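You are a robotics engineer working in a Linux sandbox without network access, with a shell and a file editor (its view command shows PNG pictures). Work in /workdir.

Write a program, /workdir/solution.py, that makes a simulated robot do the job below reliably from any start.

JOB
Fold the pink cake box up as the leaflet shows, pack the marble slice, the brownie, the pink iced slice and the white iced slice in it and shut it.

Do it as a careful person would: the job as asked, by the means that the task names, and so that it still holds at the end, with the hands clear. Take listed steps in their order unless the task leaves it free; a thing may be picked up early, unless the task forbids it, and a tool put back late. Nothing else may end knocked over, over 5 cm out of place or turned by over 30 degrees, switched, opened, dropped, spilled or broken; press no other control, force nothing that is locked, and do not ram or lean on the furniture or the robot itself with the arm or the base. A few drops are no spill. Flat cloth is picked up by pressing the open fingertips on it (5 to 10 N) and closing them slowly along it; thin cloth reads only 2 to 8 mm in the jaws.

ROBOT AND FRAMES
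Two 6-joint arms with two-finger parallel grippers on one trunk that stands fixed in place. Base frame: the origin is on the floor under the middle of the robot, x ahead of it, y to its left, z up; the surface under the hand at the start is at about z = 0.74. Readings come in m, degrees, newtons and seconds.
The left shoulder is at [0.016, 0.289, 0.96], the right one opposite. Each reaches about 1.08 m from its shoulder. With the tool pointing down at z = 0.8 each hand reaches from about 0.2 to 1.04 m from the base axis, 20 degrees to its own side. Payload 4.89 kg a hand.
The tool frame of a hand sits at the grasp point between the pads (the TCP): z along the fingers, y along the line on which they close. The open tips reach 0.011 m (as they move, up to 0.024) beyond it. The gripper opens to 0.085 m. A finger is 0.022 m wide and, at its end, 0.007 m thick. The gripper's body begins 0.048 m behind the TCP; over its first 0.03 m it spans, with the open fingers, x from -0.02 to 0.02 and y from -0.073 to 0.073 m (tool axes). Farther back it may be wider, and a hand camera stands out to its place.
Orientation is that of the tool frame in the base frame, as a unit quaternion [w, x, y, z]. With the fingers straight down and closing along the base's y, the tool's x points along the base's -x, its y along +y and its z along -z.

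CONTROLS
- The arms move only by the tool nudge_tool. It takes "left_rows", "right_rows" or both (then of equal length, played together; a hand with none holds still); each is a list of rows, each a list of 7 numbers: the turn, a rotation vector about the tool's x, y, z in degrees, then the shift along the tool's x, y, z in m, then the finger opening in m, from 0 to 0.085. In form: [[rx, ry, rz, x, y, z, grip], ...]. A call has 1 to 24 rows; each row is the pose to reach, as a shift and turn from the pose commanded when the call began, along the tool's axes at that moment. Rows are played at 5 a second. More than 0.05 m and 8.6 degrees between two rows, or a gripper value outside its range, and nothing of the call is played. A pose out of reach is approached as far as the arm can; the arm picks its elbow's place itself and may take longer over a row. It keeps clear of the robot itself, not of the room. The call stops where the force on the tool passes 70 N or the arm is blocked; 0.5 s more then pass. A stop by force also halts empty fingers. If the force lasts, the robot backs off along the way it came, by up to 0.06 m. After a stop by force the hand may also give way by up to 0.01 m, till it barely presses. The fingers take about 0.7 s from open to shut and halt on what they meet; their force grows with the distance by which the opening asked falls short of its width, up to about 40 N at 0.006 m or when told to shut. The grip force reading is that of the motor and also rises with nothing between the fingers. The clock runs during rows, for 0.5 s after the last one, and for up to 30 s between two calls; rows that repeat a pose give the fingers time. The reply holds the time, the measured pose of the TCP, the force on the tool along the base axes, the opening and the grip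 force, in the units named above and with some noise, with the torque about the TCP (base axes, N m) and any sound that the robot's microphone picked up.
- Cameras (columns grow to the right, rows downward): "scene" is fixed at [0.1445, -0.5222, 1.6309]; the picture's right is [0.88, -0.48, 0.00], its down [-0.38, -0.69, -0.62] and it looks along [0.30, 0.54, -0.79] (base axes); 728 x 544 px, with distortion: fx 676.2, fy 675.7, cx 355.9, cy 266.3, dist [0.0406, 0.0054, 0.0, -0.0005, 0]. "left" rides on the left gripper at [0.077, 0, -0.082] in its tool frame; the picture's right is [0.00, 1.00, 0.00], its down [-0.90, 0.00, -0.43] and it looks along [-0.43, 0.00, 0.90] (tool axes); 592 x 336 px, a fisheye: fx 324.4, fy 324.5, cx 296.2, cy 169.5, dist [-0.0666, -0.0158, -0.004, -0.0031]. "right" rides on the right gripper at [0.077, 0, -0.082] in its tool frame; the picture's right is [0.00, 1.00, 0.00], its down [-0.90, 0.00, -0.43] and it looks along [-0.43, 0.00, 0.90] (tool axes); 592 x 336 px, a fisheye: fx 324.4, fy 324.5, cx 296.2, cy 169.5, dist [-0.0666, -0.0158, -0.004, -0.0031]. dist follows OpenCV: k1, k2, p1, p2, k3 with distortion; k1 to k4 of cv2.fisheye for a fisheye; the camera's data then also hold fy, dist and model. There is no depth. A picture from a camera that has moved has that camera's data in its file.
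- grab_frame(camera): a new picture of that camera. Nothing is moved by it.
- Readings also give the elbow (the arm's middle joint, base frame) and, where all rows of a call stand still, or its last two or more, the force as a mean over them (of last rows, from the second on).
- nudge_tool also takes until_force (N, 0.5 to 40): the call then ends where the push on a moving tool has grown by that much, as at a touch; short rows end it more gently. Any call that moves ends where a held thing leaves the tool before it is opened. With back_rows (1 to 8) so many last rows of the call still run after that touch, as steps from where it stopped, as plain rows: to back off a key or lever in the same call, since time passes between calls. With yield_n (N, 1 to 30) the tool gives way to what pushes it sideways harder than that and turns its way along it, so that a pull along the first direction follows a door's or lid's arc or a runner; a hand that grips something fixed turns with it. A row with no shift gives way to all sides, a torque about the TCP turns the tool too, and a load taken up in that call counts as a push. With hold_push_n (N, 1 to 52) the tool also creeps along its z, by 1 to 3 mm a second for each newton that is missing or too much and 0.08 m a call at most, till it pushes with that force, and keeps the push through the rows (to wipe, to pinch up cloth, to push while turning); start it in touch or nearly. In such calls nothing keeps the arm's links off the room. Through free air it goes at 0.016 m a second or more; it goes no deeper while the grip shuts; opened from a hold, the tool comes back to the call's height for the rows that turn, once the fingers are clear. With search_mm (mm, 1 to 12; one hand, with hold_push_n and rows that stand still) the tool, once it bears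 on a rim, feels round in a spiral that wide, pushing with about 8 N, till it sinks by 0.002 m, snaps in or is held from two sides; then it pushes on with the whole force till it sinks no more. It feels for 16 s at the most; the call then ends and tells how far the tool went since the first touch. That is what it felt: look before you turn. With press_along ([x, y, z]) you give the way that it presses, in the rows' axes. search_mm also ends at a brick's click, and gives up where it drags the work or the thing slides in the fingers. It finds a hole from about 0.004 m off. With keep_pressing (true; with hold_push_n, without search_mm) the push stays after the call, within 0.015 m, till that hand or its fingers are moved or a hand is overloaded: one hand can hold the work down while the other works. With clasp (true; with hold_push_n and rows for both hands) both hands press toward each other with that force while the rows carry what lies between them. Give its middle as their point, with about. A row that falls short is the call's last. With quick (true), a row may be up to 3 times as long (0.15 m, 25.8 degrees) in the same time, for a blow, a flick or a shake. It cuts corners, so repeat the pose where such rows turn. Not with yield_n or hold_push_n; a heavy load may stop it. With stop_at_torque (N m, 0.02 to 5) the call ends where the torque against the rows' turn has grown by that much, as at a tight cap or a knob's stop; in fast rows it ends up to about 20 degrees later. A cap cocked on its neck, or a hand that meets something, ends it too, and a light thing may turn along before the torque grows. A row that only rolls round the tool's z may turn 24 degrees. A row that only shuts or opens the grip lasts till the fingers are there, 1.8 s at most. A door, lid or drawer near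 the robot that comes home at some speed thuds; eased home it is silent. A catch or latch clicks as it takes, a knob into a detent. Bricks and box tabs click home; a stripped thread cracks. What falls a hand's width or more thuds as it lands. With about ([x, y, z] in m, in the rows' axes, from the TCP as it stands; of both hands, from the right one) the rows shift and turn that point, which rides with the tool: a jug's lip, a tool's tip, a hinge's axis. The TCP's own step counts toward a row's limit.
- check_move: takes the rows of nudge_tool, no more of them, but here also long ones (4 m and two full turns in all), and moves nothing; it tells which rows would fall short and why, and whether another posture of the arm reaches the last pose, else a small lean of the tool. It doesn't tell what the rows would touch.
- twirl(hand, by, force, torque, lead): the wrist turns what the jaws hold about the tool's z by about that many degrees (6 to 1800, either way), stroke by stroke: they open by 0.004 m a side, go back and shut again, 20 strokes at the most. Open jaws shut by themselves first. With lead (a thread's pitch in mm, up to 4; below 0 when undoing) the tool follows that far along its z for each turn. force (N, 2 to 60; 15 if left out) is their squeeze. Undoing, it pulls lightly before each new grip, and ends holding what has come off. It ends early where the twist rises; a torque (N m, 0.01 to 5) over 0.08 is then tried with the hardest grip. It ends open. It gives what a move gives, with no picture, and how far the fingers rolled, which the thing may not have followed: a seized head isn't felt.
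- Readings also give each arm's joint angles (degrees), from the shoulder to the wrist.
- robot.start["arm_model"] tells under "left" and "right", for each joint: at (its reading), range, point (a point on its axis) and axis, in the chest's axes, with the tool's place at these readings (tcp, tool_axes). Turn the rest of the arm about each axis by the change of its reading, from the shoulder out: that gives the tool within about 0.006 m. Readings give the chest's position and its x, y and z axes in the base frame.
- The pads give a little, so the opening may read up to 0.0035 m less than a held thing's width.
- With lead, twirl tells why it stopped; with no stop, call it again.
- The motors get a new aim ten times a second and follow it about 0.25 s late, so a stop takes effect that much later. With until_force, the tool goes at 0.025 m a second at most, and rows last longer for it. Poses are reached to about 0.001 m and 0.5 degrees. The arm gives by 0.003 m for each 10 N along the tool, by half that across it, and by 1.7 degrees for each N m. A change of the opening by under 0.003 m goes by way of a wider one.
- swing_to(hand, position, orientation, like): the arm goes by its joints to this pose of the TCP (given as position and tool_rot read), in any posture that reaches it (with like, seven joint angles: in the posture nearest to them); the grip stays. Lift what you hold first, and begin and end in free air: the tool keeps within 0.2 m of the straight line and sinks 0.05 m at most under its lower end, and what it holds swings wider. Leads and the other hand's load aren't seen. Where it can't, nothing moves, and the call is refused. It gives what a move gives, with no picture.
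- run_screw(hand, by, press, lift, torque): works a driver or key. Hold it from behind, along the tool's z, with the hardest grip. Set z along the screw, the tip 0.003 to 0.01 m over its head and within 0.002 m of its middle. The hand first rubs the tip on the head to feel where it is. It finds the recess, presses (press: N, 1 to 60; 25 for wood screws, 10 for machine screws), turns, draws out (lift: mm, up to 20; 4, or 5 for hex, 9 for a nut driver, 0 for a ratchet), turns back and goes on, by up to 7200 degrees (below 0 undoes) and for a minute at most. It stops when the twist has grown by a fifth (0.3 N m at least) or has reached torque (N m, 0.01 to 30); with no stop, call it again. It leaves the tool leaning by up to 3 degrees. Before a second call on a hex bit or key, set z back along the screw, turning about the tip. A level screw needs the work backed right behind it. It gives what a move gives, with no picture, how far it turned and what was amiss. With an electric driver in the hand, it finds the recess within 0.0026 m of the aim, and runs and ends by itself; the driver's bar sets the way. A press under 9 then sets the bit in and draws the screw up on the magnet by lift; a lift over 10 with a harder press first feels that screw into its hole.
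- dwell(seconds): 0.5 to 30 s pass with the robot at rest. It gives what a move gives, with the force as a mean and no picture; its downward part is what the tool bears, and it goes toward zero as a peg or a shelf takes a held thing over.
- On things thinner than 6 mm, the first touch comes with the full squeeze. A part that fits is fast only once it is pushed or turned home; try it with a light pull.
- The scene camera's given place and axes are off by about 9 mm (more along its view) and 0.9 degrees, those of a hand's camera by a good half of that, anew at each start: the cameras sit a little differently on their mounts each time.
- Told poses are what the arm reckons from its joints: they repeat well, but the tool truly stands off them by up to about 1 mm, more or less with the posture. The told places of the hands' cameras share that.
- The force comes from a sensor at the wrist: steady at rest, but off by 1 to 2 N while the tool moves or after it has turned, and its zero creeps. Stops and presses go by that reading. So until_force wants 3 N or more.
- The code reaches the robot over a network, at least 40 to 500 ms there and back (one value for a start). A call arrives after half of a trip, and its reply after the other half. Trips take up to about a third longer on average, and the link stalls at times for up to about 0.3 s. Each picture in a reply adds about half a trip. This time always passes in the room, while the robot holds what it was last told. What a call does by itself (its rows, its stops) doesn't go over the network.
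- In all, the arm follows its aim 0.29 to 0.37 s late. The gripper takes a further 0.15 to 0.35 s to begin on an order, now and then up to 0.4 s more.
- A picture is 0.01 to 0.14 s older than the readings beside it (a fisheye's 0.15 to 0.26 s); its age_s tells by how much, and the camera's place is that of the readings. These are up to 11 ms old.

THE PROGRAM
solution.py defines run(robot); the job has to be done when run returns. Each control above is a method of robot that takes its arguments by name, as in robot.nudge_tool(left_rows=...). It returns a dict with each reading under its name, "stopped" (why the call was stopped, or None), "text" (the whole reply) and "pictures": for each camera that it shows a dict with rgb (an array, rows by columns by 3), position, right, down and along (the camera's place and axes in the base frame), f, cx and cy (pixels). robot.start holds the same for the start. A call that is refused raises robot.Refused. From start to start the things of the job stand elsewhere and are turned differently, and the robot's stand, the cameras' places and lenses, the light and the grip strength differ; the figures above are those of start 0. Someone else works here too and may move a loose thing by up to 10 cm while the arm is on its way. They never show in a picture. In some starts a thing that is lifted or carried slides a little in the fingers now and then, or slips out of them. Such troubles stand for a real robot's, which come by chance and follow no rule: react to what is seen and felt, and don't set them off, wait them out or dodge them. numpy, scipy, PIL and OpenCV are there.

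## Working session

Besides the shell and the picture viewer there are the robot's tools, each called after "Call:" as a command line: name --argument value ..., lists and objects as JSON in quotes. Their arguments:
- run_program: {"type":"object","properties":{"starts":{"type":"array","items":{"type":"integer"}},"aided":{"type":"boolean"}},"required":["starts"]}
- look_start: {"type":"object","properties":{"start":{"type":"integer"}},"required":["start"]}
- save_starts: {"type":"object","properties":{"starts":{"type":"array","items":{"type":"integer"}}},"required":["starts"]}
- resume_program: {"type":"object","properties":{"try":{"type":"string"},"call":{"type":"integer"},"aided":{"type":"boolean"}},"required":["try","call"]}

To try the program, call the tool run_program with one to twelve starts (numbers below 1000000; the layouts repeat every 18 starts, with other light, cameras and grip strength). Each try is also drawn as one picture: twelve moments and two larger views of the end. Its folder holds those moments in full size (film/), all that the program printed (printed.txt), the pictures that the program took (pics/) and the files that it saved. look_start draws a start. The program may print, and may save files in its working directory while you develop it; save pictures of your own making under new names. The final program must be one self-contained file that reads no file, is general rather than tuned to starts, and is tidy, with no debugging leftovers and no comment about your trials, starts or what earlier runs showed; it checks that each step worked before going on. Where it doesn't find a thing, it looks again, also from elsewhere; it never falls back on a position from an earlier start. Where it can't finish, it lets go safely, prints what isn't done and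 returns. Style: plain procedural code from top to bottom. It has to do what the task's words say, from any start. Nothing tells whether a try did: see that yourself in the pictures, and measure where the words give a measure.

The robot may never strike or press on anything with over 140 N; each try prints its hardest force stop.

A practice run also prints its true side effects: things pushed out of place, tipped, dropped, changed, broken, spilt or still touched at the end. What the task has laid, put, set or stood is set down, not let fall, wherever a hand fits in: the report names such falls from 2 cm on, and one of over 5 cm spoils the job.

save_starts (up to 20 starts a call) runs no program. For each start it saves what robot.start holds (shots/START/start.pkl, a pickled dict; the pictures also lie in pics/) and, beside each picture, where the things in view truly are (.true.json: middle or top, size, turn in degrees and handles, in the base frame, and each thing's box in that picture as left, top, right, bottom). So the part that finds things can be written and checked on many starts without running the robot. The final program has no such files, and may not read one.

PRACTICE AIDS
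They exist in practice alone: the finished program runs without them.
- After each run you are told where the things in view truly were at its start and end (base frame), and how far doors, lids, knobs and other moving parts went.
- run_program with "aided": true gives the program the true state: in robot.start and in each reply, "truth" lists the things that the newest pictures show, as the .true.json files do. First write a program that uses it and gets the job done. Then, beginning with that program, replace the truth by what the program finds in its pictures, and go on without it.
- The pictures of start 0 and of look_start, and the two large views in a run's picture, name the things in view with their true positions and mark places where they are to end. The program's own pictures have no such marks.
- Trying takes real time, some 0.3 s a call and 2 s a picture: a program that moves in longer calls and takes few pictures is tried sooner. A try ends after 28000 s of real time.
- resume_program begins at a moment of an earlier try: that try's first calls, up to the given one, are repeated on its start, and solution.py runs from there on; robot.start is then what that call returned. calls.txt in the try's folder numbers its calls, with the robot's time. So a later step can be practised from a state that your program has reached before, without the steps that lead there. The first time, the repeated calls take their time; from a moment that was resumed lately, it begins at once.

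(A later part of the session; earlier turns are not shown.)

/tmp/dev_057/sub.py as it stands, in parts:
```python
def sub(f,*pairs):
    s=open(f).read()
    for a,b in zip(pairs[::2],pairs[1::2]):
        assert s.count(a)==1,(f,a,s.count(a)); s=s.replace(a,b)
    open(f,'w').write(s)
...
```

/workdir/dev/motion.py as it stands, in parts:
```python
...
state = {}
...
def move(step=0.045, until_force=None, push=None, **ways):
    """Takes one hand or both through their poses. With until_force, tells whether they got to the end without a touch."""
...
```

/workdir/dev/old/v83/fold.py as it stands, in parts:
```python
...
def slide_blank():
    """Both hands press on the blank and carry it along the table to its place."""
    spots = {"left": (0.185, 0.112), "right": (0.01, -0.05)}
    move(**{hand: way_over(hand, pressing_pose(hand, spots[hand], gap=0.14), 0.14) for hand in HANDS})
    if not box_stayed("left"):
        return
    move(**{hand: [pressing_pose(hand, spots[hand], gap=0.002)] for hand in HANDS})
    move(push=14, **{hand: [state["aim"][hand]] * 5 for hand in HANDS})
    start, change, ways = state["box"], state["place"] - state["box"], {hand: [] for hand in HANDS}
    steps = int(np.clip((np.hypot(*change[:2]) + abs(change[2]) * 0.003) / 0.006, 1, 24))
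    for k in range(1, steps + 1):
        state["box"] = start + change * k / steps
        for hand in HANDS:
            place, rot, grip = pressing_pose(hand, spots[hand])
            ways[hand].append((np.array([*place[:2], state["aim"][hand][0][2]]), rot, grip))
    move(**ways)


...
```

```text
truly, at the start (base frame, m): pink cake box middle [0.373, 0.196, 0.741], turned -64.0 degrees; marble slice middle [0.384, -0.076, 0.755], turned -91.0 degrees; pink cake box inside top [0.374, 0.196, 0.742], turned -64.0 degrees; brownie middle [0.383, -0.16, 0.755], turned -91.0 degrees; pink iced slice middle [0.483, -0.162, 0.755], turned -91.0 degrees; white iced slice middle [0.484, -0.078, 0.755], turned -91.0 degrees; box leaflet middle [0.851, 0.223, 0.873], turned -90.0 degrees; pink cake box lid flap middle [0.607, 0.31, 0.741], turned to -0.0 degrees (shut 90.0, open 0.0); pink cake box lid middle [0.532, 0.274, 0.741], turned to 0.0 degrees (shut 90.0, open 0.0); pink cake box right lid wing middle [0.585, 0.174, 0.741], turned to 0.0 degrees (shut 90.0, open 0.0); pink cake box left lid wing middle [0.486, 0.376, 0.741], turned to 0.0 degrees (shut 90.0, open 0.0); pink cake box back wall middle [0.454, 0.235, 0.741], turned to -0.0 degrees (shut 90.0, open 0.0); blue stoneware crock middle [0.829, 0.645, 0.8], turned -90.0 degrees; cake finger tray middle [0.433, -0.119, 0.745], turned -91.0 degrees; pink cake box right back ear middle [0.507, 0.126, 0.741], turned to 0.0 degrees (shut 90.0, open 0.0); pink cake box left back ear middle [0.4, 0.345, 0.741], turned to 0.0 degrees (shut 90.0, open 0.0)
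truly, at the end (base frame, m): pink cake box middle [0.424, 0.179, 0.741], turned -89.0 degrees; pink cake box right lid wing middle [0.427, 0.087, 0.774], turned to 94.0 degrees (shut 90.0, open 0.0); pink cake box lid middle [0.43, 0.179, 0.794], turned to 91.6 degrees (shut 90.0, open 0.0); pink cake box left lid wing middle [0.426, 0.27, 0.774], turned to 93.5 degrees (shut 90.0, open 0.0); pink cake box right side middle [0.425, 0.082, 0.767], turned to 89.4 degrees (shut 90.0, open 0.0); pink cake box left side middle [0.423, 0.275, 0.767], turned to 89.4 degrees (shut 90.0, open 0.0); pink cake box back wall middle [0.49, 0.179, 0.767], turned to 87.7 degrees (shut 90.0, open 0.0); pink cake box wall top middle [0.362, 0.178, 0.793], turned to 86.0 degrees (shut 90.0, open 0.0); pink cake box left front ear middle [0.361, 0.245, 0.767], turned to 89.6 degrees (shut 90.0, open 0.0); pink cake box lid flap middle [0.368, 0.178, 0.772], turned to 88.1 degrees (shut 90.0, open 0.0); pink cake box inner wall middle [0.365, 0.178, 0.768], turned to 93.2 degrees (shut 90.0, open 0.0); pink cake box front wall middle [0.36, 0.178, 0.767], turned to 89.5 degrees (shut 90.0, open 0.0); cake finger tray middle [0.433, -0.119, 0.745], turned -91.0 degrees; box leaflet middle [0.851, 0.223, 0.873], turned -90.0 degrees
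truly, parts that move: pink cake box lid flap turns from 90 (shut) to 0 (open) degrees: -0 at the start, -0 to 126.7 on the way, 88.1 at the end; pink cake box lid turns from 90 (shut) to 0 (open) degrees: 0 at the start, -0.9 to 93 on the way, 91.6 at the end; pink cake box right lid wing turns from 90 (shut) to 0 (open) degrees: 0 at the start, 0 to 161.2 on the way, 94 at the end; pink cake box left lid wing turns from 90 (shut) to 0 (open) degrees: 0 at the start, -0.1 to 160.5 on the way, 93.5 at the end; pink cake box back wall turns from 90 (shut) to 0 (open) degrees: -0 at the start, -2.4 to 87.7 on the way, 87.7 at the end; pink cake box right back ear turns from 90 (shut) to 0 (open) degrees: 0 at the start, -9.5 to 157.1 on the way, 89.5 at the end; pink cake box left back ear turns from 90 (shut) to 0 (open) degrees: 0 at the start, -9.7 to 157 on the way, 89.5 at the end; pink cake box right side turns from 90 (shut) to 0 (open) degrees: -0 at the start, -0 to 142.4 on the way, 89.4 at the end

start 131: the program ran to its end; ended at 596 s after 325 calls; force stops 1, the hardest at 70 N; side effects: none; picture: runs/098_start131/film.png
truly, at the start (base frame, m): pink cake box middle [0.349, 0.169, 0.741], turned -83.0 degrees; marble slice middle [0.363, -0.08, 0.755], turned -110.0 degrees; pink cake box inside top [0.351, 0.17, 0.742], turned -83.0 degrees; brownie middle [0.334, -0.159, 0.755], turned -110.0 degrees; pink iced slice middle [0.428, -0.194, 0.755], turned -110.0 degrees; white iced slice middle [0.457, -0.115, 0.755], turned -110.0 degrees; pink cake box lid middle [0.526, 0.191, 0.741], turned to -0.0 degrees (shut 90.0, open 0.0); pink cake box lid flap middle [0.608, 0.201, 0.741], turned to -0.0 degrees (shut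 90.0, open 0.0); pink cake box left lid wing middle [0.515, 0.303, 0.741], turned to 0.0 degrees (shut 90.0, open 0.0); pink cake box right lid wing middle [0.543, 0.08, 0.741], turned to 0.0 degrees (shut 90.0, open 0.0); pink cake box back wall middle [0.44, 0.18, 0.741], turned to -0.0 degrees (shut 90.0, open 0.0); pink cake box left back ear middle [0.424, 0.301, 0.741], turned to 0.0 degrees (shut 90.0, open 0.0); pink cake box right back ear middle [0.454, 0.06, 0.741], turned to 0.0 degrees (shut 90.0, open 0.0); cake finger tray middle [0.396, -0.137, 0.745], turned -110.0 degrees; box leaflet middle [0.86, 0.248, 0.873], turned -86.0 degrees; pink cake box left side middle [0.335, 0.291, 0.741], turned to -0.0 degrees (shut 90.0, open 0.0)
truly, at the end (base frame, m): pink cake box middle [0.428, 0.184, 0.741], turned -92.0 degrees; pink cake box right lid wing middle [0.427, 0.093, 0.774], turned to 92.6 degrees (shut 90.0, open 0.0); pink cake box left lid wing middle [0.434, 0.275, 0.774], turned to 94.6 degrees (shut 90.0, open 0.0); pink cake box lid middle [0.434, 0.184, 0.794], turned to 91.5 degrees (shut 90.0, open 0.0); pink cake box right side middle [0.425, 0.088, 0.767], turned to 89.4 degrees (shut 90.0, open 0.0); pink cake box left side middle [0.432, 0.28, 0.767], turned to 89.4 degrees (shut 90.0, open 0.0); pink cake box back wall middle [0.494, 0.182, 0.767], turned to 87.7 degrees (shut 90.0, open 0.0); pink cake box wall top middle [0.366, 0.186, 0.793], turned to 85.6 degrees (shut 90.0, open 0.0); pink cake box left front ear middle [0.369, 0.253, 0.767], turned to 89.6 degrees (shut 90.0, open 0.0); pink cake box lid flap middle [0.372, 0.186, 0.773], turned to 88.3 degrees (shut 90.0, open 0.0); pink cake box inner wall middle [0.369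, 0.186, 0.768], turned to 93.6 degrees (shut 90.0, open 0.0); pink cake box front wall middle [0.364, 0.187, 0.767], turned to 89.5 degrees (shut 90.0, open 0.0); cake finger tray middle [0.396, -0.137, 0.745], turned -110.0 degrees; box leaflet middle [0.86, 0.248, 0.873], turned -86.0 degrees
truly, parts that move: pink cake box lid turns from 90 (shut) to 0 (open) degrees: -0 at the start, -0.9 to 92.9 on the way, 91.5 at the end; pink cake box lid flap turns from 90 (shut) to 0 (open) degrees: -0 at the start, -0.2 to 126.9 on the way, 88.3 at the end; pink cake box left lid wing turns from 90 (shut) to 0 (open) degrees: 0 at the start, -0.1 to 162.4 on the way, 94.6 at the end; pink cake box right lid wing turns from 90 (shut) to 0 (open) degrees: 0 at the start, 0 to 158.9 on the way, 92.6 at the end; pink cake box back wall turns from 90 (shut) to 0 (open) degrees: -0 at the start, -2.4 to 87.7 on the way, 87.7 at the end; pink cake box left back ear turns from 90 (shut) to 0 (open) degrees: 0 at the start, -10.9 to 157.3 on the way, 89.5 at the end; pink cake box right back ear turns from 90 (shut) to 0 (open) degrees: 0 at the start, -6.2 to 156.3 on the way, 89.5 at the end; pink cake box left side turns from 90 (shut) to 0 (open) degrees: -0 at the start, -0 to 143 on the way, 89.4 at the end

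start 132: the program ran to its end; ended at 576 s after 314 calls; force stops 0; side effects: none; picture: runs/098_start132/film.png
truly, at the start (base frame, m): pink cake box middle [0.376, 0.255, 0.741], turned -106.0 degrees; marble slice middle [0.445, -0.188, 0.755], turned 120.0 degrees; pink cake box inside top [0.378, 0.254, 0.742], turned -106.0 degrees; brownie middle [0.403, -0.116, 0.755], turned 120.0 degrees; pink iced slice middle [0.316, -0.166, 0.755], turned 120.0 degrees; white iced slice middle [0.359, -0.239, 0.755], turned 120.0 degrees; box leaflet middle [0.852, 0.284, 0.873], turned -87.0 degrees; pink cake box left lid wing middle [0.581, 0.312, 0.741], turned to 0.0 degrees (shut 90.0, open 0.0); pink cake box lid flap middle [0.627, 0.183, 0.741], turned to -0.0 degrees (shut 90.0, open 0.0); pink cake box lid middle [0.547, 0.205, 0.741], turned to 0.0 degrees (shut 90.0, open 0.0); pink cake box left back ear middle [0.497, 0.347, 0.741], turned to 0.0 degrees (shut 90.0, open 0.0); pink cake box back wall middle [0.464, 0.23, 0.741], turned to -0.0 degrees (shut 90.0, open 0.0); cake finger tray middle [0.381, -0.177, 0.745], turned 120.0 degrees; pink cake box right lid wing middle [0.519, 0.097, 0.741], turned to 0.0 degrees (shut 90.0, open 0.0); pink cake box left side middle [0.41, 0.372, 0.741], turned to -0.0 degrees (shut 90.0, open 0.0); pink cake box right back ear middle [0.429, 0.113, 0.741], turned to 0.0 degrees (shut 90.0, open 0.0)
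truly, at the end (base frame, m): pink cake box middle [0.424, 0.156, 0.741], turned -94.0 degrees; pink cake box left lid wing middle [0.433, 0.247, 0.774], turned to 93.9 degrees (shut 90.0, open 0.0); pink cake box right lid wing middle [0.42, 0.065, 0.774], turned to 92.7 degrees (shut 90.0, open 0.0); pink cake box lid middle [0.43, 0.156, 0.794], turned to 91.3 degrees (shut 90.0, open 0.0); pink cake box left side middle [0.431, 0.252, 0.767], turned to 89.4 degrees (shut 90.0, open 0.0); pink cake box right side middle [0.418, 0.06, 0.767], turned to 89.4 degrees (shut 90.0, open 0.0); pink cake box back wall middle [0.49, 0.152, 0.767], turned to 87.7 degrees (shut 90.0, open 0.0); pink cake box wall top middle [0.362, 0.161, 0.793], turned to 86.0 degrees (shut 90.0, open 0.0); pink cake box lid flap middle [0.368, 0.16, 0.773], turned to 88.4 degrees (shut 90.0, open 0.0); pink cake box inner wall middle [0.365, 0.161, 0.768], turned to 93.2 degrees (shut 90.0, open 0.0); pink cake box front wall middle [0.36, 0.161, 0.767], turned to 89.5 degrees (shut 90.0, open 0.0); cake finger tray middle [0.381, -0.177, 0.745], turned 120.0 degrees; box leaflet middle [0.852, 0.284, 0.873], turned -87.0 degrees
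truly, parts that move: pink cake box left lid wing turns from 90 (shut) to 0 (open) degrees: 0 at the start, -0.1 to 161.5 on the way, 93.9 at the end; pink cake box lid flap turns from 90 (shut) to 0 (open) degrees: -0 at the start, -0.2 to 125.9 on the way, 88.4 at the end; pink cake box lid turns from 90 (shut) to 0 (open) degrees: 0 at the start, -1.1 to 92.9 on the way, 91.3 at the end; pink cake box left back ear turns from 90 (shut) to 0 (open) degrees: 0 at the start, -10.8 to 155 on the way, 89.5 at the end; pink cake box back wall turns from 90 (shut) to 0 (open) degrees: -0 at the start, -2.4 to 87.7 on the way, 87.7 at the end; pink cake box right lid wing turns from 90 (shut) to 0 (open) degrees: 0 at the start, 0 to 159.2 on the way, 92.7 at the end; pink cake box left side turns from 90 (shut) to 0 (open) degrees: -0 at the start, -0 to 143 on the way, 89.4 at the end; pink cake box right back ear turns from 90 (shut) to 0 (open) degrees: 0 at the start, -5.7 to 156.6 on the way, 89.5 at the end

start 133: the program ran to its end; ended at 569 s after 312 calls; force stops 0; side effects: none; picture: runs/098_start133/film.png
truly, at the start (base frame, m): pink cake box middle [0.508, 0.181, 0.741], turned -91.0 degrees; marble slice middle [0.457, -0.132, 0.755], turned -170.0 degrees; pink cake box inside top [0.509, 0.181, 0.742], turned -91.0 degrees; brownie middle [0.375, -0.147, 0.755], turned -170.0 degrees; pink iced slice middle [0.393, -0.246, 0.755], turned -170.0 degrees; white iced slice middle [0.475, -0.23, 0.755], turned -170.0 degrees; pink cake box back wall middle [0.599, 0.18, 0.741], turned to -0.0 degrees (shut 90.0, open 0.0); pink cake box right side middle [0.506, 0.059, 0.741], turned to -0.0 degrees (shut 90.0,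 open 0.0); pink cake box right back ear middle [0.596, 0.058, 0.741], turned to 0.0 degrees (shut 90.0, open 0.0); pink cake box front wall middle [0.417, 0.183, 0.741], turned to -0.0 degrees (shut 90.0, open 0.0); pink cake box lid middle [0.686, 0.179, 0.741], turned to 0.0 degrees (shut 90.0, open 0.0); pink cake box wall top middle [0.389, 0.183, 0.741], turned to -0.0 degrees (shut 90.0, open 0.0); pink cake box right front ear middle [0.415, 0.061, 0.741], turned to -0.0 degrees (shut 90.0, open 0.0); pink cake box left side middle [0.51, 0.303, 0.741], turned to -0.0 degrees (shut 90.0, open 0.0); pink cake box left back ear middle [0.6, 0.302, 0.741], turned to 0.0 degrees (shut 90.0, open 0.0); pink cake box right lid wing middle [0.688, 0.067, 0.741], turned to 0.0 degrees (shut 90.0, open 0.0)
truly, at the end (base frame, m): pink cake box middle [0.417, 0.141, 0.741], turned -90.0 degrees; pink cake box right lid wing middle [0.418, 0.05, 0.773], turned to 94.3 degrees (shut 90.0, open 0.0); pink cake box left lid wing middle [0.42, 0.233, 0.773], turned to 93.0 degrees (shut 90.0, open 0.0); pink cake box lid middle [0.422, 0.141, 0.792], turned to 92.8 degrees (shut 90.0, open 0.0); pink cake box right side middle [0.416, 0.045, 0.767], turned to 89.5 degrees (shut 90.0, open 0.0); pink cake box left back ear middle [0.48, 0.209, 0.767], turned to 89.5 degrees (shut 90.0, open 0.0); pink cake box left side middle [0.417, 0.237, 0.767], turned to 89.5 degrees (shut 90.0, open 0.0); pink cake box wall top middle [0.354, 0.142, 0.793], turned to 84.7 degrees (shut 90.0, open 0.0); pink cake box back wall middle [0.482, 0.141, 0.767], turned to 87.7 degrees (shut 90.0, open 0.0); pink cake box lid flap middle [0.36, 0.142, 0.77], turned to 87.1 degrees (shut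 90.0, open 0.0); pink cake box inner wall middle [0.357, 0.142, 0.768], turned to 94.5 degrees (shut 90.0, open 0.0); pink cake box front wall middle [0.352, 0.142, 0.767], turned to 89.5 degrees (shut 90.0, open 0.0); cake finger tray middle [0.425, -0.189, 0.745], turned -170.0 degrees
truly, parts that move: pink cake box back wall turns from 90 (shut) to 0 (open) degrees: -0 at the start, -2.4 to 87.7 on the way, 87.7 at the end; pink cake box right side turns from 90 (shut) to 0 (open) degrees: -0 at the start, -0 to 142.4 on the way, 89.5 at the end; pink cake box right back ear turns from 90 (shut) to 0 (open) degrees: 0 at the start, -9.6 to 156.6 on the way, 89.5 at the end; pink cake box front wall turns from 90 (shut) to 0 (open) degrees: -0 at the start, -0.1 to 90.5 on the way, 89.5 at the end; pink cake box lid turns from 90 (shut) to 0 (open) degrees: 0 at the start, -0.9 to 93 on the way, 92.8 at the end; pink cake box wall top turns from 90 (shut) to 0 (open) degrees: -0 at the start, -0 to 89.5 on the way, 84.7 at the end; pink cake box right front ear turns from 90 (shut) to 0 (open) degrees: -0 at the start, -9.7 to 147.4 on the way, 89.6 at the end; pink cake box left side turns from 90 (shut) to 0 (open) degrees: -0 at the start, -0 to 141.9 on the way, 89.5 at the end

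start 134: the program ran to its end; ended at 574 s after 305 calls; force stops 0; side effects: none; picture: runs/098_start134/film.png
truly, at the start (base frame, m): pink cake box middle [0.362, 0.046, 0.741], turned -112.0 degrees; marble slice middle [0.393, -0.334, 0.756], turned 13.0 degrees; pink cake box inside top [0.363, 0.046, 0.742], turned -112.0 degrees; brownie middle [0.475, -0.316, 0.756], turned 13.0 degrees; pink iced slice middle [0.453, -0.218, 0.757], turned 13.0 degrees; white iced slice middle [0.371, -0.237, 0.757], turned 13.0 degrees; pink cake box left lid wing middle [0.571, 0.083, 0.741], turned to 0.0 degrees (shut 90.0, open 0.0); pink cake box left back ear middle [0.49, 0.126, 0.741], turned to 0.0 degrees (shut 90.0, open 0.0); pink cake box lid middle [0.527, -0.02, 0.741], turned to 0.0 degrees (shut 90.0, open 0.0); pink cake box back wall middle [0.446, 0.012, 0.741], turned to -0.0 degrees (shut 90.0, open 0.0); pink cake box lid flap middle [0.604, -0.051, 0.741], turned to 0.0 degrees (shut 90.0, open 0.0); pink cake box left side middle [0.407, 0.159, 0.741], turned to 0.0 degrees (shut 90.0, open 0.0); pink cake box right lid wing middle [0.488, -0.125, 0.741], turned to -0.2 degrees (shut 90.0, open 0.0); box leaflet middle [0.867, 0.113, 0.873], turned -91.0 degrees; pink cake box right back ear middle [0.4, -0.1, 0.741], turned to 0.0 degrees (shut 90.0, open 0.0); churn bridge middle [0.531, -0.815, 0.793], turned -90.0 degrees
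truly, at the end (base frame, m): pink cake box right lid wing middle [0.435, 0.046, 0.774], turned to 93.6 degrees (shut 90.0, open 0.0); pink cake box left lid wing middle [0.445, 0.229, 0.774], turned to 93.3 degrees (shut 90.0, open 0.0); pink cake box lid middle [0.444, 0.137, 0.793], turned to 92.1 degrees (shut 90.0, open 0.0); pink cake box right side middle [0.433, 0.042, 0.767], turned to 89.4 degrees (shut 90.0, open 0.0); pink cake box left side middle [0.443, 0.234, 0.767], turned to 89.4 degrees (shut 90.0, open 0.0); pink cake box back wall middle [0.504, 0.134, 0.767], turned to 87.7 degrees (shut 90.0, open 0.0); pink cake box wall top middle [0.376, 0.141, 0.793], turned to 86.5 degrees (shut 90.0, open 0.0); pink cake box lid flap middle [0.382, 0.141, 0.771], turned to 87.7 degrees (shut 90.0, open 0.0); pink cake box inner wall middle [0.378, 0.141, 0.768], turned to 92.7 degrees (shut 90.0, open 0.0); pink cake box front wall middle [0.373, 0.141, 0.767], turned to 89.5 degrees (shut 90.0, open 0.0); cake finger tray middle [0.423, -0.276, 0.745], turned 13.0 degrees; box leaflet middle [0.867, 0.113, 0.873], turned -91.0 degrees
truly, parts that move: pink cake box left lid wing turns from 90 (shut) to 0 (open) degrees: 0 at the start, -0.2 to 160 on the way, 93.3 at the end; pink cake box left back ear turns from 90 (shut) to 0 (open) degrees: 0 at the start, -10 to 156.3 on the way, 89.5 at the end; pink cake box lid turns from 90 (shut) to 0 (open) degrees: 0 at the start, -1.6 to 92.6 on the way, 92.1 at the end; pink cake box back wall turns from 90 (shut) to 0 (open) degrees: -0 at the start, -2.4 to 87.7 on the way, 87.7 at the end; pink cake box lid flap turns from 90 (shut) to 0 (open) degrees: 0 at the start, -0.1 to 126.2 on the way, 87.7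 at the end; pink cake box left side turns from 90 (shut) to 0 (open) degrees: 0 at the start, 0 to 142.6 on the way, 89.4 at the end; pink cake box right lid wing turns from 90 (shut) to 0 (open) degrees: -0.2 at the start, -0.2 to 160.7 on the way, 93.6 at the end; pink cake box right back ear turns from 90 (shut) to 0 (open) degrees: 0 at the start, -6.7 to 155.5 on the way, 89.5 at the end

start 135: the program ran to its end; ended at 630 s after 335 calls; force stops 1, the hardest at 70 N; side effects: none; picture: runs/098_start135/film.png
truly, at the start (base frame, m): pink cake box middle [0.443, 0.207, 0.741], turned -77.0 degrees; marble slice middle [0.559, -0.074, 0.755], turned 154.0 degrees; pink cake box inside top [0.444, 0.207, 0.742], turned -77.0 degrees; brownie middle [0.483, -0.037, 0.755], turned 154.0 degrees; pink iced slice middle [0.439, -0.127, 0.755], turned 154.0 degrees; white iced slice middle [0.515, -0.164, 0.755], turned 154.0 degrees; pink cake box lid flap middle [0.696, 0.267, 0.741], turned to -0.0 degrees (shut 90.0, open 0.0); pink cake box lid middle [0.616, 0.248, 0.741], turned to -0.0 degrees (shut 90.0, open 0.0); pink cake box left lid wing middle [0.593, 0.358, 0.741], turned to 0.0 degrees (shut 90.0, open 0.0); pink cake box right lid wing middle [0.645, 0.14, 0.741], turned to 0.0 degrees (shut 90.0, open 0.0); pink cake box back wall middle [0.531, 0.228, 0.741], turned to -0.0 degrees (shut 90.0, open 0.0); pink cake box left back ear middle [0.502, 0.346, 0.741], turned to 0.0 degrees (shut 90.0, open 0.0); pink cake box right back ear middle [0.558, 0.109, 0.741], turned to 0.0 degrees (shut 90.0, open 0.0); cake finger tray middle [0.499, -0.101, 0.745], turned 154.0 degrees; pink cake box left side middle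 [0.415, 0.326, 0.741], turned to -0.0 degrees (shut 90.0, open 0.0); box leaflet middle [0.97, 0.141, 0.873], turned -89.0 degrees
truly, at the end (base frame, m): pink cake box right lid wing middle [0.421, 0.143, 0.773], turned to 93.2 degrees (shut 90.0, open 0.0); pink cake box left lid wing middle [0.424, 0.326, 0.773], turned to 93.9 degrees (shut 90.0, open 0.0); pink cake box lid middle [0.426, 0.235, 0.793], turned to 92.4 degrees (shut 90.0, open 0.0); pink cake box right side middle [0.418, 0.138, 0.767], turned to 89.4 degrees (shut 90.0, open 0.0); pink cake box left side middle [0.422, 0.331, 0.767], turned to 89.4 degrees (shut 90.0, open 0.0); pink cake box back wall middle [0.486, 0.233, 0.767], turned to 87.7 degrees (shut 90.0, open 0.0); pink cake box wall top middle [0.358, 0.236, 0.793], turned to 84.0 degrees (shut 90.0, open 0.0); pink cake box lid flap middle [0.364, 0.236, 0.771], turned to 87.4 degrees (shut 90.0, open 0.0); pink cake box inner wall middle [0.361, 0.236, 0.768], turned to 95.2 degrees (shut 90.0, open 0.0); pink cake box front wall middle [0.356, 0.236, 0.767], turned to 89.5 degrees (shut 90.0, open 0.0); cake finger tray middle [0.499, -0.101, 0.745], turned 154.0 degrees
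truly, parts that move: pink cake box lid flap turns from 90 (shut) to 0 (open) degrees: -0 at the start, -0.1 to 124.1 on the way, 87.4 at the end; pink cake box lid turns from 90 (shut) to 0 (open) degrees: -0 at the start, -0.9 to 92.6 on the way, 92.4 at the end; pink cake box left lid wing turns from 90 (shut) to 0 (open) degrees: 0 at the start, -0.1 to 161.1 on the way, 93.9 at the end; pink cake box right lid wing turns from 90 (shut) to 0 (open) degrees: 0 at the start, 0 to 160 on the way, 93.2 at the end; pink cake box back wall turns from 90 (shut) to 0 (open) degrees: -0 at the start, -2.4 to 87.7 on the way, 87.7 at the end; pink cake box left back ear turns from 90 (shut) to 0 (open) degrees: 0 at the start, -8.4 to 154.5 on the way, 89.5 at the end; pink cake box right back ear turns from 90 (shut) to 0 (open) degrees: 0 at the start, -4 to 154.9 on the way, 89.5 at the end; pink cake box left side turns from 90 (shut) to 0 (open) degrees: -0 at the start, -0 to 141.8 on the way, 89.4 at the end
```

```bash
cd /workdir/dev; ls; ls ../runs | tail -20; grep -n "push=\|range(8)\|range(6)" fold.py
```

```text
R0.pkl
_res.py
_x.py
b.sh
bad.py
base56.pkl
brk.py
cam.py
chk.py
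dbg.py
dump.py
e.py
e1.py
e2.py
e3.py
e4.py
endpics.py
ev.py
fl.sh
fold.py
fold1.py
fold2.py
gen.py
grip_view.py
hyp.py
hyp2.py
inj.txt
lay.py
lg.sh
lib0.py
look.py
m1.py
m2.py
m2k.py
m3.py
m4.py
main.py
mk.sh
mk56.py
mkset.py
mock.py
mockrun.py
mont.py
motion.py
old
ov.py
pack.py
pic.py
pk.sh
res.py
rp.py
rule.py
rule2.py
set.pkl
sm.sh
st1.py
st2.py
st3.py
sub.py
sv.py
t1.py
t10.py
t11.py
t12.py
t2.py
t3.py
t4.py
t5.py
t56.py
t6.py
t65.py
t7.py
t8.py
t9.py
v3.py
vision.py
vision2.py
095_start106
095_start107
095_start111
095_start112
095_start115
095_start116
096_start106
097_start106
098_start124
098_start125
098_start126
098_start127
098_start128
098_start129
098_start130
098_start131
098_start132
098_start133
098_start134
098_start135
40:    move(push=24, **{hand: [state["aim"][hand]] * 5 for hand in HANDS})
52:    for _ in range(8):
```

```bash
cd /workdir/dev; sed -n 1,170p fold.py
```

```text
def release(hand, opening=0.045):
    opened = gripping(state["aim"][hand], opening)
    go(hand, *[opened] * 3, backed(opened, 0.07))


def pinch(hand, pose):
    """Closes the jaws on the card, if the other hand sees that the box has not been moved. Tells whether they hold it."""
    ready = gripping(pose, 0.045)
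    go(hand, *way_over(hand, backed(ready, 0.07), 0.22))
    if not box_stayed(OTHER[hand]):
        return False
    go(hand, ready, *[pose] * 4)
    if CARD / 2 < measured_width(hand) < 0.012:
        return True
    release(hand)
    return False


def pinching_front(v=-0.03, height=0.022):
    return tool("right", (-HALF_DEPTH + WALL_TOP / 2, v, height))


def carry_box():
    """Draws the box to its place by the locked front wall."""
    if pinch("right", pinching_front()):
        state["box"] = state["place"].copy()
        go("right", pinching_front(), step=0.015)
        release("right")


def slide_blank():
    """Both hands press on the blank and carry it along the table to its place."""
    spots = {"left": (0.185, 0.112), "right": (0.01, -0.05)}
    move(**{hand: way_over(hand, pressing_pose(hand, spots[hand], gap=0.14), 0.14) for hand in HANDS})
    if not box_stayed("left"):
        return
    move(**{hand: [pressing_pose(hand, spots[hand], gap=0.002)] for hand in HANDS})
    move(push=24, **{hand: [state["aim"][hand]] * 5 for hand in HANDS})
    start, change, ways = state["box"], state["place"] - state["box"], {hand: [] for hand in HANDS}
    steps = int(np.clip((np.hypot(*change[:2]) + abs(change[2]) * 0.003) / 0.006, 1, 24))
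    for k in range(1, steps + 1):
        state["box"] = start + change * k / steps
        for hand in HANDS:
            place, rot, grip = pressing_pose(hand, spots[hand])
            ways[hand].append((np.array([*place[:2], state["aim"][hand][0][2]]), rot, grip))
    move(**ways)


def bring_to_place(leeway=(0.02, 0.02, 8)):
    for _ in range(8):
        if (np.abs(state["box"] - state["place"]) < leeway).all():
            return
        attempt(carry_box if "front wall" in state["fixed"] else slide_blank)
        inspect()
    raise Trouble("the box could not be brought to its place")


def hold(hand, place, force=HOLD_FORCE):
    """Pins the box to the table at place(), while the other hand watches that the box has not been moved."""
    for _ in range(4):
        bring_to_place()
        pose = place()
        go(hand, *way_over(hand, raised(pose, 0.09), 0.2 if state["bend"]["back wall"] > 15 else 0.09))
        if box_stayed(OTHER[hand]):
            go(hand, shifted(pose, UP * 0.012), pose)
            press_down(hand, force)
            if box_stayed(OTHER[hand]):
                return
        inspect()
    raise Trouble("the box could not be held")


def hold_flat(hand, spot, lean):
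    hold(hand, lambda: pressing_pose(hand, spot, None, lean, 0.001))


def take(hand, place):
    for _ in range(4):
        bring_to_place()
        if pinch(hand, place()):
            return
        inspect()
    raise Trouble("the box could not be taken hold of")


def peel(hand, hinge, out, length, yaw=None):
    """Raises a flat panel by friction: the fingertip is pushed against its edge and follows the edge's arc."""
    hinge, out = np.array([*hinge, 0.0]), np.array([*out, 0.0])
    lean = -out[:2] * 1.5
    beside = hinge + out * (length + TIP_HALF_WIDTH + 0.005)
    go(hand, *way_over(hand, tool(hand, beside + UP * 0.003, yaw, lean), 0.04))
    go(hand, tool(hand, beside - UP * 0.003, yaw, lean), step=0.001, until_force=3.5)
    go(hand, shifted(state["aim"][hand], -UP * 0.0003))
    press(hand, -out, 10)
    felt = (in_box(measured(hand)[0] + measured(hand)[1][:, 2] * tip_reach(0)) - hinge) @ out - length - TIP_HALF_WIDTH + 0.0005
    state["box"] = state["box"] + box_axes() @ out * np.clip(felt, -0.004, 0.004)
    start, radius = state["aim"][hand], length - 0.0035
    go(hand, *[shifted(start, box_axes() @ (out * radius * (cos(a) - 1) + UP * radius * sin(a)))
               for a in (3, 7, 12, 20, 28, 36, 45)])
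    clear = hinge + out * (length + TIP_HALF_WIDTH + 0.0085)
    go(hand, tool(hand, clear + UP * 0.032, yaw), tool(hand, clear + UP * 0.004, yaw))


def crease(hand, name, hinge, out, length, angle, seconds):
    """Pushes a panel over to angle with the fingers' narrow side, holds it there and lets it back."""
    def at(a):
        if a <= 90:
            reach, height = length * cos(a), max(0.004, length * sin(a) - 0.012 + 0.005 * a / 90)
        else:
            reach, height = (length - 0.007) * cos(a), (length - 0.007) * sin(a) + 0.002 * sin(a - 90)
        return tool(hand, (*np.array(hinge) + np.array(out) * (reach + TIP_HALF_WIDTH), height))

    start = max(15, state["bend"][name] - 25)
    if start > 15:
        go(hand, *way_over(hand, at(start)))
    else:
        peel(hand, hinge, out, length)
    go(hand, *[at(a) for a in np.linspace(start, angle, int((angle - start) / 11) + 2)])
    wait(seconds)
    go(hand, *[at(a) for a in np.linspace(angle, 70, 5)[1:]], raised(at(60), length + 0.023))


def fold_side(hand, extra):
    s = SIDE[hand]
    hold_flat(OTHER[hand], (0, -s * 0.04), (0, -s * 25))
    crease(hand, hand + " side", (0, s * HALF_WIDTH), (0, s), WALL, 142 + extra, 6)


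def fold_ear(hand, end, angle, seconds):
    """Swings an ear in, past its place, and lets it back. end: 1 at the back, -1 at the front. The finger slides up on
    the way, which keeps the ear's tip off the floor."""
    s = SIDE[hand]

    def at(a, height=None):
        height = height or np.interp(a, (30, 105), (0.022, 0.036))
        hinge = np.array([end * EAR_HINGE, s * (HALF_WIDTH + np.interp(a, (90, 150), (0.003, 0.009))), height])
        along, outer = np.array([end * cos(a), -s * sin(a), 0]), np.array([end * sin(a), s * cos(a), 0])
        radius = np.interp(a, (0, 90, 150), (0.048, 0.036, 0.038))
        return tool(hand, hinge + along * radius + outer * (TIP_HALF_WIDTH * abs(cos(a)) + 0.016 * abs(sin(a))))

    go(hand, *way_over(hand, at(-18), 0.08), *[at(a) for a in (*np.linspace(0, 75, 6), *np.linspace(90, angle, 5))])
    wait(seconds)
    go(hand, *[at(a, 0.037) for a in np.linspace(angle, 60, 7)[1:]], raised(at(60, 0.037), 0.08))


def fold_ears(hand, extra):
    s = SIDE[hand]
    hold_flat(OTHER[hand], (0, -s * 0.04), (0, -s * 25))
    for name, angle, seconds in (("front", 154, 1), ("back", 163, 3)):
        if not in_place(f"{hand} {name} ear"):
            fold_ear(hand, END[name], angle + extra / 2, seconds + extra / 4)
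    outside, upright = (tool(hand, (0, s * (HALF_WIDTH + TIP_HALF_WIDTH + gap), 0.036)) for gap in (0.03, 0.002))
    go(hand, *way_over(hand, outside, 0.08), upright, upright, outside)


def way(angle):
    """Direction of a front panel that has been raised by this angle."""
    return np.array([-cos(angle), 0, sin(angle)])


def on_inner_wall(wall, bend, distance):
    return (np.array([-HALF_DEPTH, 0, CARD / 2]) + way(wall) * WALL + way(wall + bend / 2) * WALL_TOP
            + way(wall + bend) * distance + way(wall + bend - 90) * CARD / 2)


def leading_finger(spot, normal, spin, lean, grip=0.05):
    """The right hand's finger that is to go inside stands over spot, with its nearest corner in the plane there."""
    axes = box_axes().T @ tool("right", spot, 180 - spin, (lean, 0))[1]
```

```bash
cd /workdir/runs; ls 098_start124; head -60 098_start124/calls.txt | cut -c1-200; for r in 098_*; do echo $r $(wc -c < $r/printed.txt) $(wc -l < $r/calls.txt); done
```

```text
calls.txt
film
film.png
pics
printed.txt
solution.py
1 2.9 s nudge_tool
2 4.0 s dwell
3 4.1 s grab_frame
4 4.3 s grab_frame
5 6.7 s nudge_tool
6 7.8 s dwell
7 7.9 s grab_frame
8 15.9 s nudge_tool
9 17.1 s dwell
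10 17.1 s grab_frame
11 17.3 s grab_frame
12 20.3 s nudge_tool
13 21.4 s dwell
14 21.5 s grab_frame
15 21.7 s grab_frame
16 23.6 s nudge_tool
17 24.8 s dwell
18 24.9 s grab_frame
19 25.0 s grab_frame
20 27.0 s nudge_tool
21 28.1 s dwell
22 28.2 s grab_frame
23 28.4 s grab_frame
24 29.9 s nudge_tool
25 31.0 s dwell
26 31.1 s grab_frame
27 31.3 s grab_frame
28 37.7 s nudge_tool
29 38.8 s dwell
30 38.9 s grab_frame
31 39.1 s grab_frame
32 41.8 s nudge_tool
33 41.9 s grab_frame
34 43.6 s nudge_tool
35 45.4 s nudge_tool
36 47.3 s nudge_tool
37 49.4 s nudge_tool
38 50.6 s nudge_tool
39 52.7 s nudge_tool
40 54.0 s nudge_tool
41 55.9 s nudge_tool
42 57.0 s dwell
43 57.1 s grab_frame
44 57.3 s grab_frame
45 59.6 s nudge_tool
46 59.7 s grab_frame
47 61.4 s nudge_tool
48 63.1 s nudge_tool
49 68.2 s nudge_tool
50 70.9 s nudge_tool
51 72.0 s dwell
52 72.1 s grab_frame
53 72.2 s grab_frame
54 74.4 s nudge_tool
55 74.5 s grab_frame
56 75.9 s nudge_tool
57 78.0 s nudge_tool
58 78.1 s grab_frame
59 80.3 s nudge_tool
60 82.0 s nudge_tool
098_start124 0 315
098_start125 0 327
098_start126 0 312
098_start127 0 303
098_start128 0 312
098_start129 0 325
098_start130 0 329
098_start131 0 325
098_start132 0 314
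098_start133 0 312
098_start134 0 305
098_start135 0 335
```

```bash
cd /workdir/dev; sed -n 1,140p motion.py; cat dbg.py; cat _x.py
```

```text
import re
from contextlib import suppress

import cv2
import numpy as np
from scipy.optimize import least_squares
from scipy.spatial.transform import Rotation

HANDS = ("left", "right")
SIDE = {"left": 1.0, "right": -1.0}
OTHER = {"left": "right", "right": "left"}
UP = np.array([0.0, 0.0, 1.0])
DOWN = np.diag([-1.0, 1.0, -1.0])
TABLE = 0.74
CARD = 0.0015
HOLD_FORCE = 30.0
GIVE = np.array([0.00015, 0.00015, 0.0003])
TIP_HALF_WIDTH = 0.011
PAD = 0.0065
OPEN = 0.085
NEAR = 0.42

# The blank, in the box's frame.
HALF_DEPTH, HALF_WIDTH, WALL = 0.0645, 0.096, 0.0522
EAR_HINGE, EAR = 0.0625, {"front": 0.0602, "back": 0.0563}
WALL_TOP, INNER_WALL = 0.0045, 0.0522
LID, LID_HALF_WIDTH, WING, FLAP = 0.1223, 0.0925, 0.0445, 0.0448
LID_HINGE = HALF_DEPTH + WALL
FLAP_HINGE = LID_HINGE + LID
FRONT = ("front wall", "wall top", "inner wall")
END = {"front": -1.0, "back": 1.0}
PINKNESS, PINK = np.float32([1, -1.7, 0.7]), 0.17

# For each panel: the angle at which it comes to rest once folded, and the least and the most that will do.
ANGLES = {"side": (84, 80, 100), "front ear": (81, 68, 180), "back ear": (88, 78, 180), "front wall": (90, 82, 98),
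          "wing": (94, 89, 112), "flap": (67, 52, 180), "back wall": (38, 30, 100)}
LOWEST_LID = 21

SLICES = ("marble slice", "brownie", "pink iced slice", "white iced slice")
SLICE_LENGTH, SLICE_WIDTH, SLICE_HEIGHT, CRUMB_HEIGHT = 0.06, 0.034, 0.023, 0.02
TRAY_FLOOR, TRAY_HALF_LENGTH, TRAY_HALF_WIDTH = TABLE + 0.004, 0.105, 0.095
GRIP_HEIGHT, SQUEEZE, OVER_TRAY, OVER_WALL = 0.009, 0.003, 0.045, 0.072
KNUCKLES_CLEAR = 0.0105
TIPPING_LEAN, TIPPING_TURN = 63, 110

# Ways to grip a slice: the turn from its length, the shift from its middle and the opening.
GRIPS = ((0, 0, 0.08), (0, 0, 0.07), (90, 0, 0.05), (0, 0.012, 0.07), (0, -0.012, 0.07), (90, 0.016, 0.05), (90, -0.016, 0.05))

state = {}


class Trouble(Exception):
    """A step did not work."""


class Blocked(Trouble):
    """A hand met something in its way, or did not reach."""


def sin(degrees):
    return np.sin(np.radians(degrees))


def cos(degrees):
    return np.cos(np.radians(degrees))


def turn(axis, degrees):
    axis = np.asarray(axis, float)
    return cv2.Rodrigues(axis / np.linalg.norm(axis) * np.radians(degrees))[0]


def measured(hand):
    reply = state["reply"]
    w, x, y, z = reply[hand + "_tool_rot"]
    return np.array(reply[hand + "_position"], float), Rotation.from_quat([x, y, z, w]).as_matrix()


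def measured_width(hand):
    return state["reply"][hand + "_gripper_width"]


def begin(robot):
    state.clear()
    state.update(robot=robot, reply=robot.start, aim={}, heard="", packing=False, hang=GRIP_HEIGHT, fixed=set(), alarms=[])
    state.update(box=np.zeros(3), bend=dict.fromkeys(PANELS, 0.0), mount={hand: np.zeros(6) for hand in HANDS})
    for hand in HANDS:
        state["aim"][hand] = measured(hand) + (float(np.clip(measured_width(hand), 0, OPEN)),)


def between(a, b, step=0.045, angle=8.4):
    """Poses from a to b, each at most one row apart."""
    spin = Rotation.from_matrix(a[1].T @ b[1]).as_rotvec()
    count = max(1, int(np.ceil(max(np.linalg.norm(b[0] - a[0]) / step, np.degrees(np.linalg.norm(spin)) / angle) - 1e-6)))
    return [(a[0] + (b[0] - a[0]) * k / count, a[1] @ Rotation.from_rotvec(spin * k / count).as_matrix(), b[2])
            for k in range(1, count + 1)]


def rows_from(start, poses):
    return [[float(x) for x in (*np.degrees(Rotation.from_matrix(start[1].T @ rot).as_rotvec()),
                                *(start[1].T @ (place - start[0])), grip)] for place, rot, grip in poses]


def unloaded(hand, pose):
    """The pose asked of a hand that has crept on until it pushes."""
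    _, rot, grip = pose
    return measured(hand)[0] - rot @ (GIVE * (rot.T @ np.array(state["reply"][hand + "_ft_force"]))), rot, grip


def move(step=0.045, until_force=None, push=None, **ways):
    """Takes one hand or both through their poses. With until_force, tells whether they got to the end without a touch."""
    paths = {}
    for hand, poses in ways.items():
        paths[hand] = []
        for a, b in zip([state["aim"][hand]] + poses, poses):
            paths[hand] += between(a, b, step)
    count = max(len(path) for path in paths.values())
    options = {name: value for name, value in (("until_force", until_force), ("hold_push_n", push)) if value}
    for first in range(0, count, 24):
        parts = {hand: (path + [path[-1]] * (count - len(path)))[first:first + 24] for hand, path in paths.items()}
        reply = state["robot"].nudge_tool(**{hand + "_rows": rows_from(state["aim"][hand], part)
                                             for hand, part in parts.items()}, **options)
        state["reply"] = reply
        state["heard"] += reply["text"]
        short = {hand: np.linalg.norm(measured(hand)[0] - part[-1][0]) for hand, part in parts.items()}
        stopped = reply["stopped"] or (not push and max(short.values()) > 0.02 and "a pose is out of reach")
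        for hand, part in parts.items():
            (place, rot), last = measured(hand), part[-1]
            free = np.linalg.norm(reply[hand + "_ft_force"]) < 4.5
            settled = len(part) > 2 and np.allclose(last[0], part[-3][0])
            if stopped:
                state["aim"][hand] = (place, last[1] if until_force else rot, last[2])
            elif push:
                state["aim"][hand] = unloaded(hand, last)
            else:
                state["aim"][hand] = (place, *last[1:]) if free and (settled or short[hand] > 0.002) else last
        if stopped:
            if until_force:
                return False
            if "left the tool" not in stopped:


import sys, pickle
MOCK = False
TR, CALLS, LOG = {}, [0], []
def ab(n):
    n = n.replace('pink cake box ', '').replace('lid wing', 'wing').replace('lid flap', 'flap')
    return ''.join(w[0] for w in n.split()) if ' ' in n else n
def log(*a):
    if not MOCK:
        with open('log.txt', 'a') as f: f.write(' '.join(str(x) for x in a).replace(', ', ',') + '\n')
def where():
    f, names = sys._getframe(2), []
    while f:
        if f.f_code.co_name not in ('go', 'move', 'g', 'wait', 'run', 'real_run', 'press', 'picture', '<listcomp>', 'look_from', 'fold', 'attempt', 'fold_box', 'pack_box', 'wrapped') and f.f_globals is globals(): names.append(f.f_code.co_name)
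        f = f.f_back
    return '/'.join(names[::-1][-2:])
LAST = {}
def truth_line(r, all_=False):
    s = ''
    for t in sorted(r.get('truth') or [], key=lambda t: t['name']):
        TR[t['name']] = t; n = t['name']
        if 'now' in t: v = '%.0f' % (t['now'] + 0.01)
        elif 'centre' in t and 'leaflet' not in n and 'crock' not in n:
            v = '%s/%.0f/t%.0f' % (np.round(in_box(np.array(t['centre'])) * 1000).astype(int).tolist(), (t['yaw'] + 180 - state['box'][2]) % 180 - 90, t['tilt'])
        else: continue
        key = v if 'now' in t else (tuple(t['centre']), t['yaw'], t['tilt'])
        if LAST.get(n, '0') != key: s += ' %s=%s' % ('box' if n == 'pink cake box' else ab(n), v)
        LAST[n] = key
    return s
class Wrap:
    def __init__(s, robot): s.robot = robot
    def __getattr__(s, k):
        f = getattr(s.robot, k)
        if k not in ('nudge_tool', 'dwell', 'grab_frame'): return f
        def g(**a):
            CALLS[0] += 1; w = where()
            if MOCK: s.robot.tag = w
            r = f(**a)
            if MOCK: return r
            t = '%d %s' % (CALLS[0], w)
            if k == 'grab_frame': t += ' pic ' + a['camera']
            else:
                t += ' t%.0f%s' % (r['clock'], ' STOP(%s)' % r['stopped'][11:90].replace('(right hand)','').replace('(left hand)','')[:50] if r['stopped'] else '')
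                for h in HANDS:
                    F = box_axes().T @ np.array(r[h + '_ft_force'])
                    if h + '_rows' in a:
                        q = r[h + '_tool_rot']; R = Rotation.from_quat([*q[1:], q[0]]).as_matrix(); gw = r[h + '_gripper_width']
                        t += ' %s%s g%.1f' % (h[0].upper(), np.round(in_box(np.array(r[h + '_position']) + R[:, 2] * tip_reach(min(gw, 0.085))) * 1000, 1).tolist(), gw * 1000)
                        if r[h + '_grip_force'] > 3 and gw > 0.002: t += '/%.0fN' % r[h + '_grip_force']
                    if np.abs(F).max() > 2.5: t += ' F%s%s' % (h[0], np.round(F).astype(int).tolist())
                if r['right_grip_force'] > 3 and r['right_gripper_width'] > 0.03:
                    q = r['right_tool_rot']; R = Rotation.from_quat([*q[1:], q[0]]).as_matrix()
                    for T in r.get('truth') or []:
                        d = R.T @ (np.array(T.get('centre', [9, 9, 9])) - r['right_position'])
                        if T['name'] in SLICES and np.linalg.norm(d) < 0.04: t += ' HELD%s' % np.round(d * 1000).astype(int).tolist()
                t += ''.join(' <%s>' % l[:70] for l in r['text'].split('\n') if l and not l.startswith(('clock', 'left', 'right', 'chest', 'truth', 'stops so far', 'stopped')) and 'as was asked' not in l)
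            log(t + ' |' + truth_line(r))
            return r
        return g
def traced(name, after):
    f = globals()[name]
    def wrapped(*a, **k):
        r = f(*a, **k); after(r, *a, **k); return r
    globals()[name] = wrapped
def after_match(r, views, unsure=(), turns=None):
    unsure = unsure or ()
    T = {ab(n): t['now'] for n, t in TR.items() if 'now' in t}
    e = np.round(in_box(np.array(TR['pink cake box']['centre']))[:2] * 1000, 1).tolist() if 'pink cake box' in TR else ''
    log('   MATCH', len(views), r, FITS[-2:], np.round(state['box'], 4).tolist(), 'true at', e, ' '.join('%s=%.0f(%s)' % (ab(n), a, '%.0f' % T[ab(n)] if ab(n) in T else '?') for n, a in state['bend'].items() if abs(a) > 1 or n in unsure) if len(views) > 1 else '')
def after_slice(r, view, name, near, reach):
    T = TR.get(name)
    log('   SLICE', name, reach, None if r is None else np.round(r, 3).tolist(), 'err', np.round(np.r_[(r[:2] - T['centre'][:2]) * 1000, (r[2] - T['yaw']) % 180 - 90], 1).tolist() if T and r is not None else '')
def after_inspect(r, *a):
    if not MOCK:
        pickle.dump({k: v for k, v in state.items() if k not in ('robot', 'reply')}, open('state_%03d.pkl' % CALLS[0], 'wb')); log('   SAVED', CALLS[0])
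FITS = []
traced('fit_box', lambda r, *a: FITS.append(r)); traced('match_box', after_match); traced('find_slice', after_slice); traced('inspect', after_inspect)
real_run = run
def run(robot):
    real_run(Wrap(robot))

def run(robot):
    begin(Wrap(robot))
    try:
        find_things(); make_room()
    except Trouble as trouble:
        print(trouble)
```

```bash
cd /workdir/dev; python3 - <<'E'
from sub import sub
sub('fold.py','move(push=24,','move(push=14,')
sub('fold.py','for _ in range(8):\n        if (np.abs(state["box"] - state["place"])','for _ in range(10):\n        if (np.abs(state["box"] - state["place"])')
E
./b.sh; mkdir -p old/v85; cp motion.py vision.py vision2.py look.py fold.py pack.py main.py ../solution.py old/v85/; diff old/v83/solution.py ../solution.py; python3 -m py_compile ../solution.py && echo ok
cd ../runs; python3 - <<'E'
import glob
for r in sorted(glob.glob('098_*')):
    L=[l.split() for l in open(r+'/calls.txt')]
    print(r, ''.join(l[3][0] for l in L[27:70]))
E
```

```text
671c671
<     for _ in range(6):
---
>     for _ in range(10):
ok
098_start124 ndggngnnnnnnnndggngnnnndggngnngnnnnnnndnndg
098_start125 ndggngnnnndggngnnnndggngnngnnnnnnnndnndggng
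098_start126 ndggngnnnndggngnngnnnnnnndnndggngnngnnnnnnn
098_start127 ndggngnnnndggngnngnnnnnnndnndggngnngnnnnnnn
098_start128 ndggngnnnndggngnngnnnnnnndnndggngnngnnnnnnn
098_start129 ndggngnnnnnnnndggngnnnndggngnngnnnnnnndnndg
098_start130 ndggngnnnnnnnndggngnnnnnnnndggngnnnndggngnn
098_start131 ndggngnnnnnnnndggngnnnndggngnngnnnnnnndnndg
098_start132 ndggngnnnndggngnnnndggngnngnnnnnnndnndggngn
098_start133 ndggngnnnndggngnngnnnnnnndnndggngnngnnnnnnn
098_start134 ndggngnnnndggngnngnnnnnnndnndggngnngnnnnnnn
098_start135 ndggngnnnnnnnndggngnnnndggngnngnnnnnnndnndg
```

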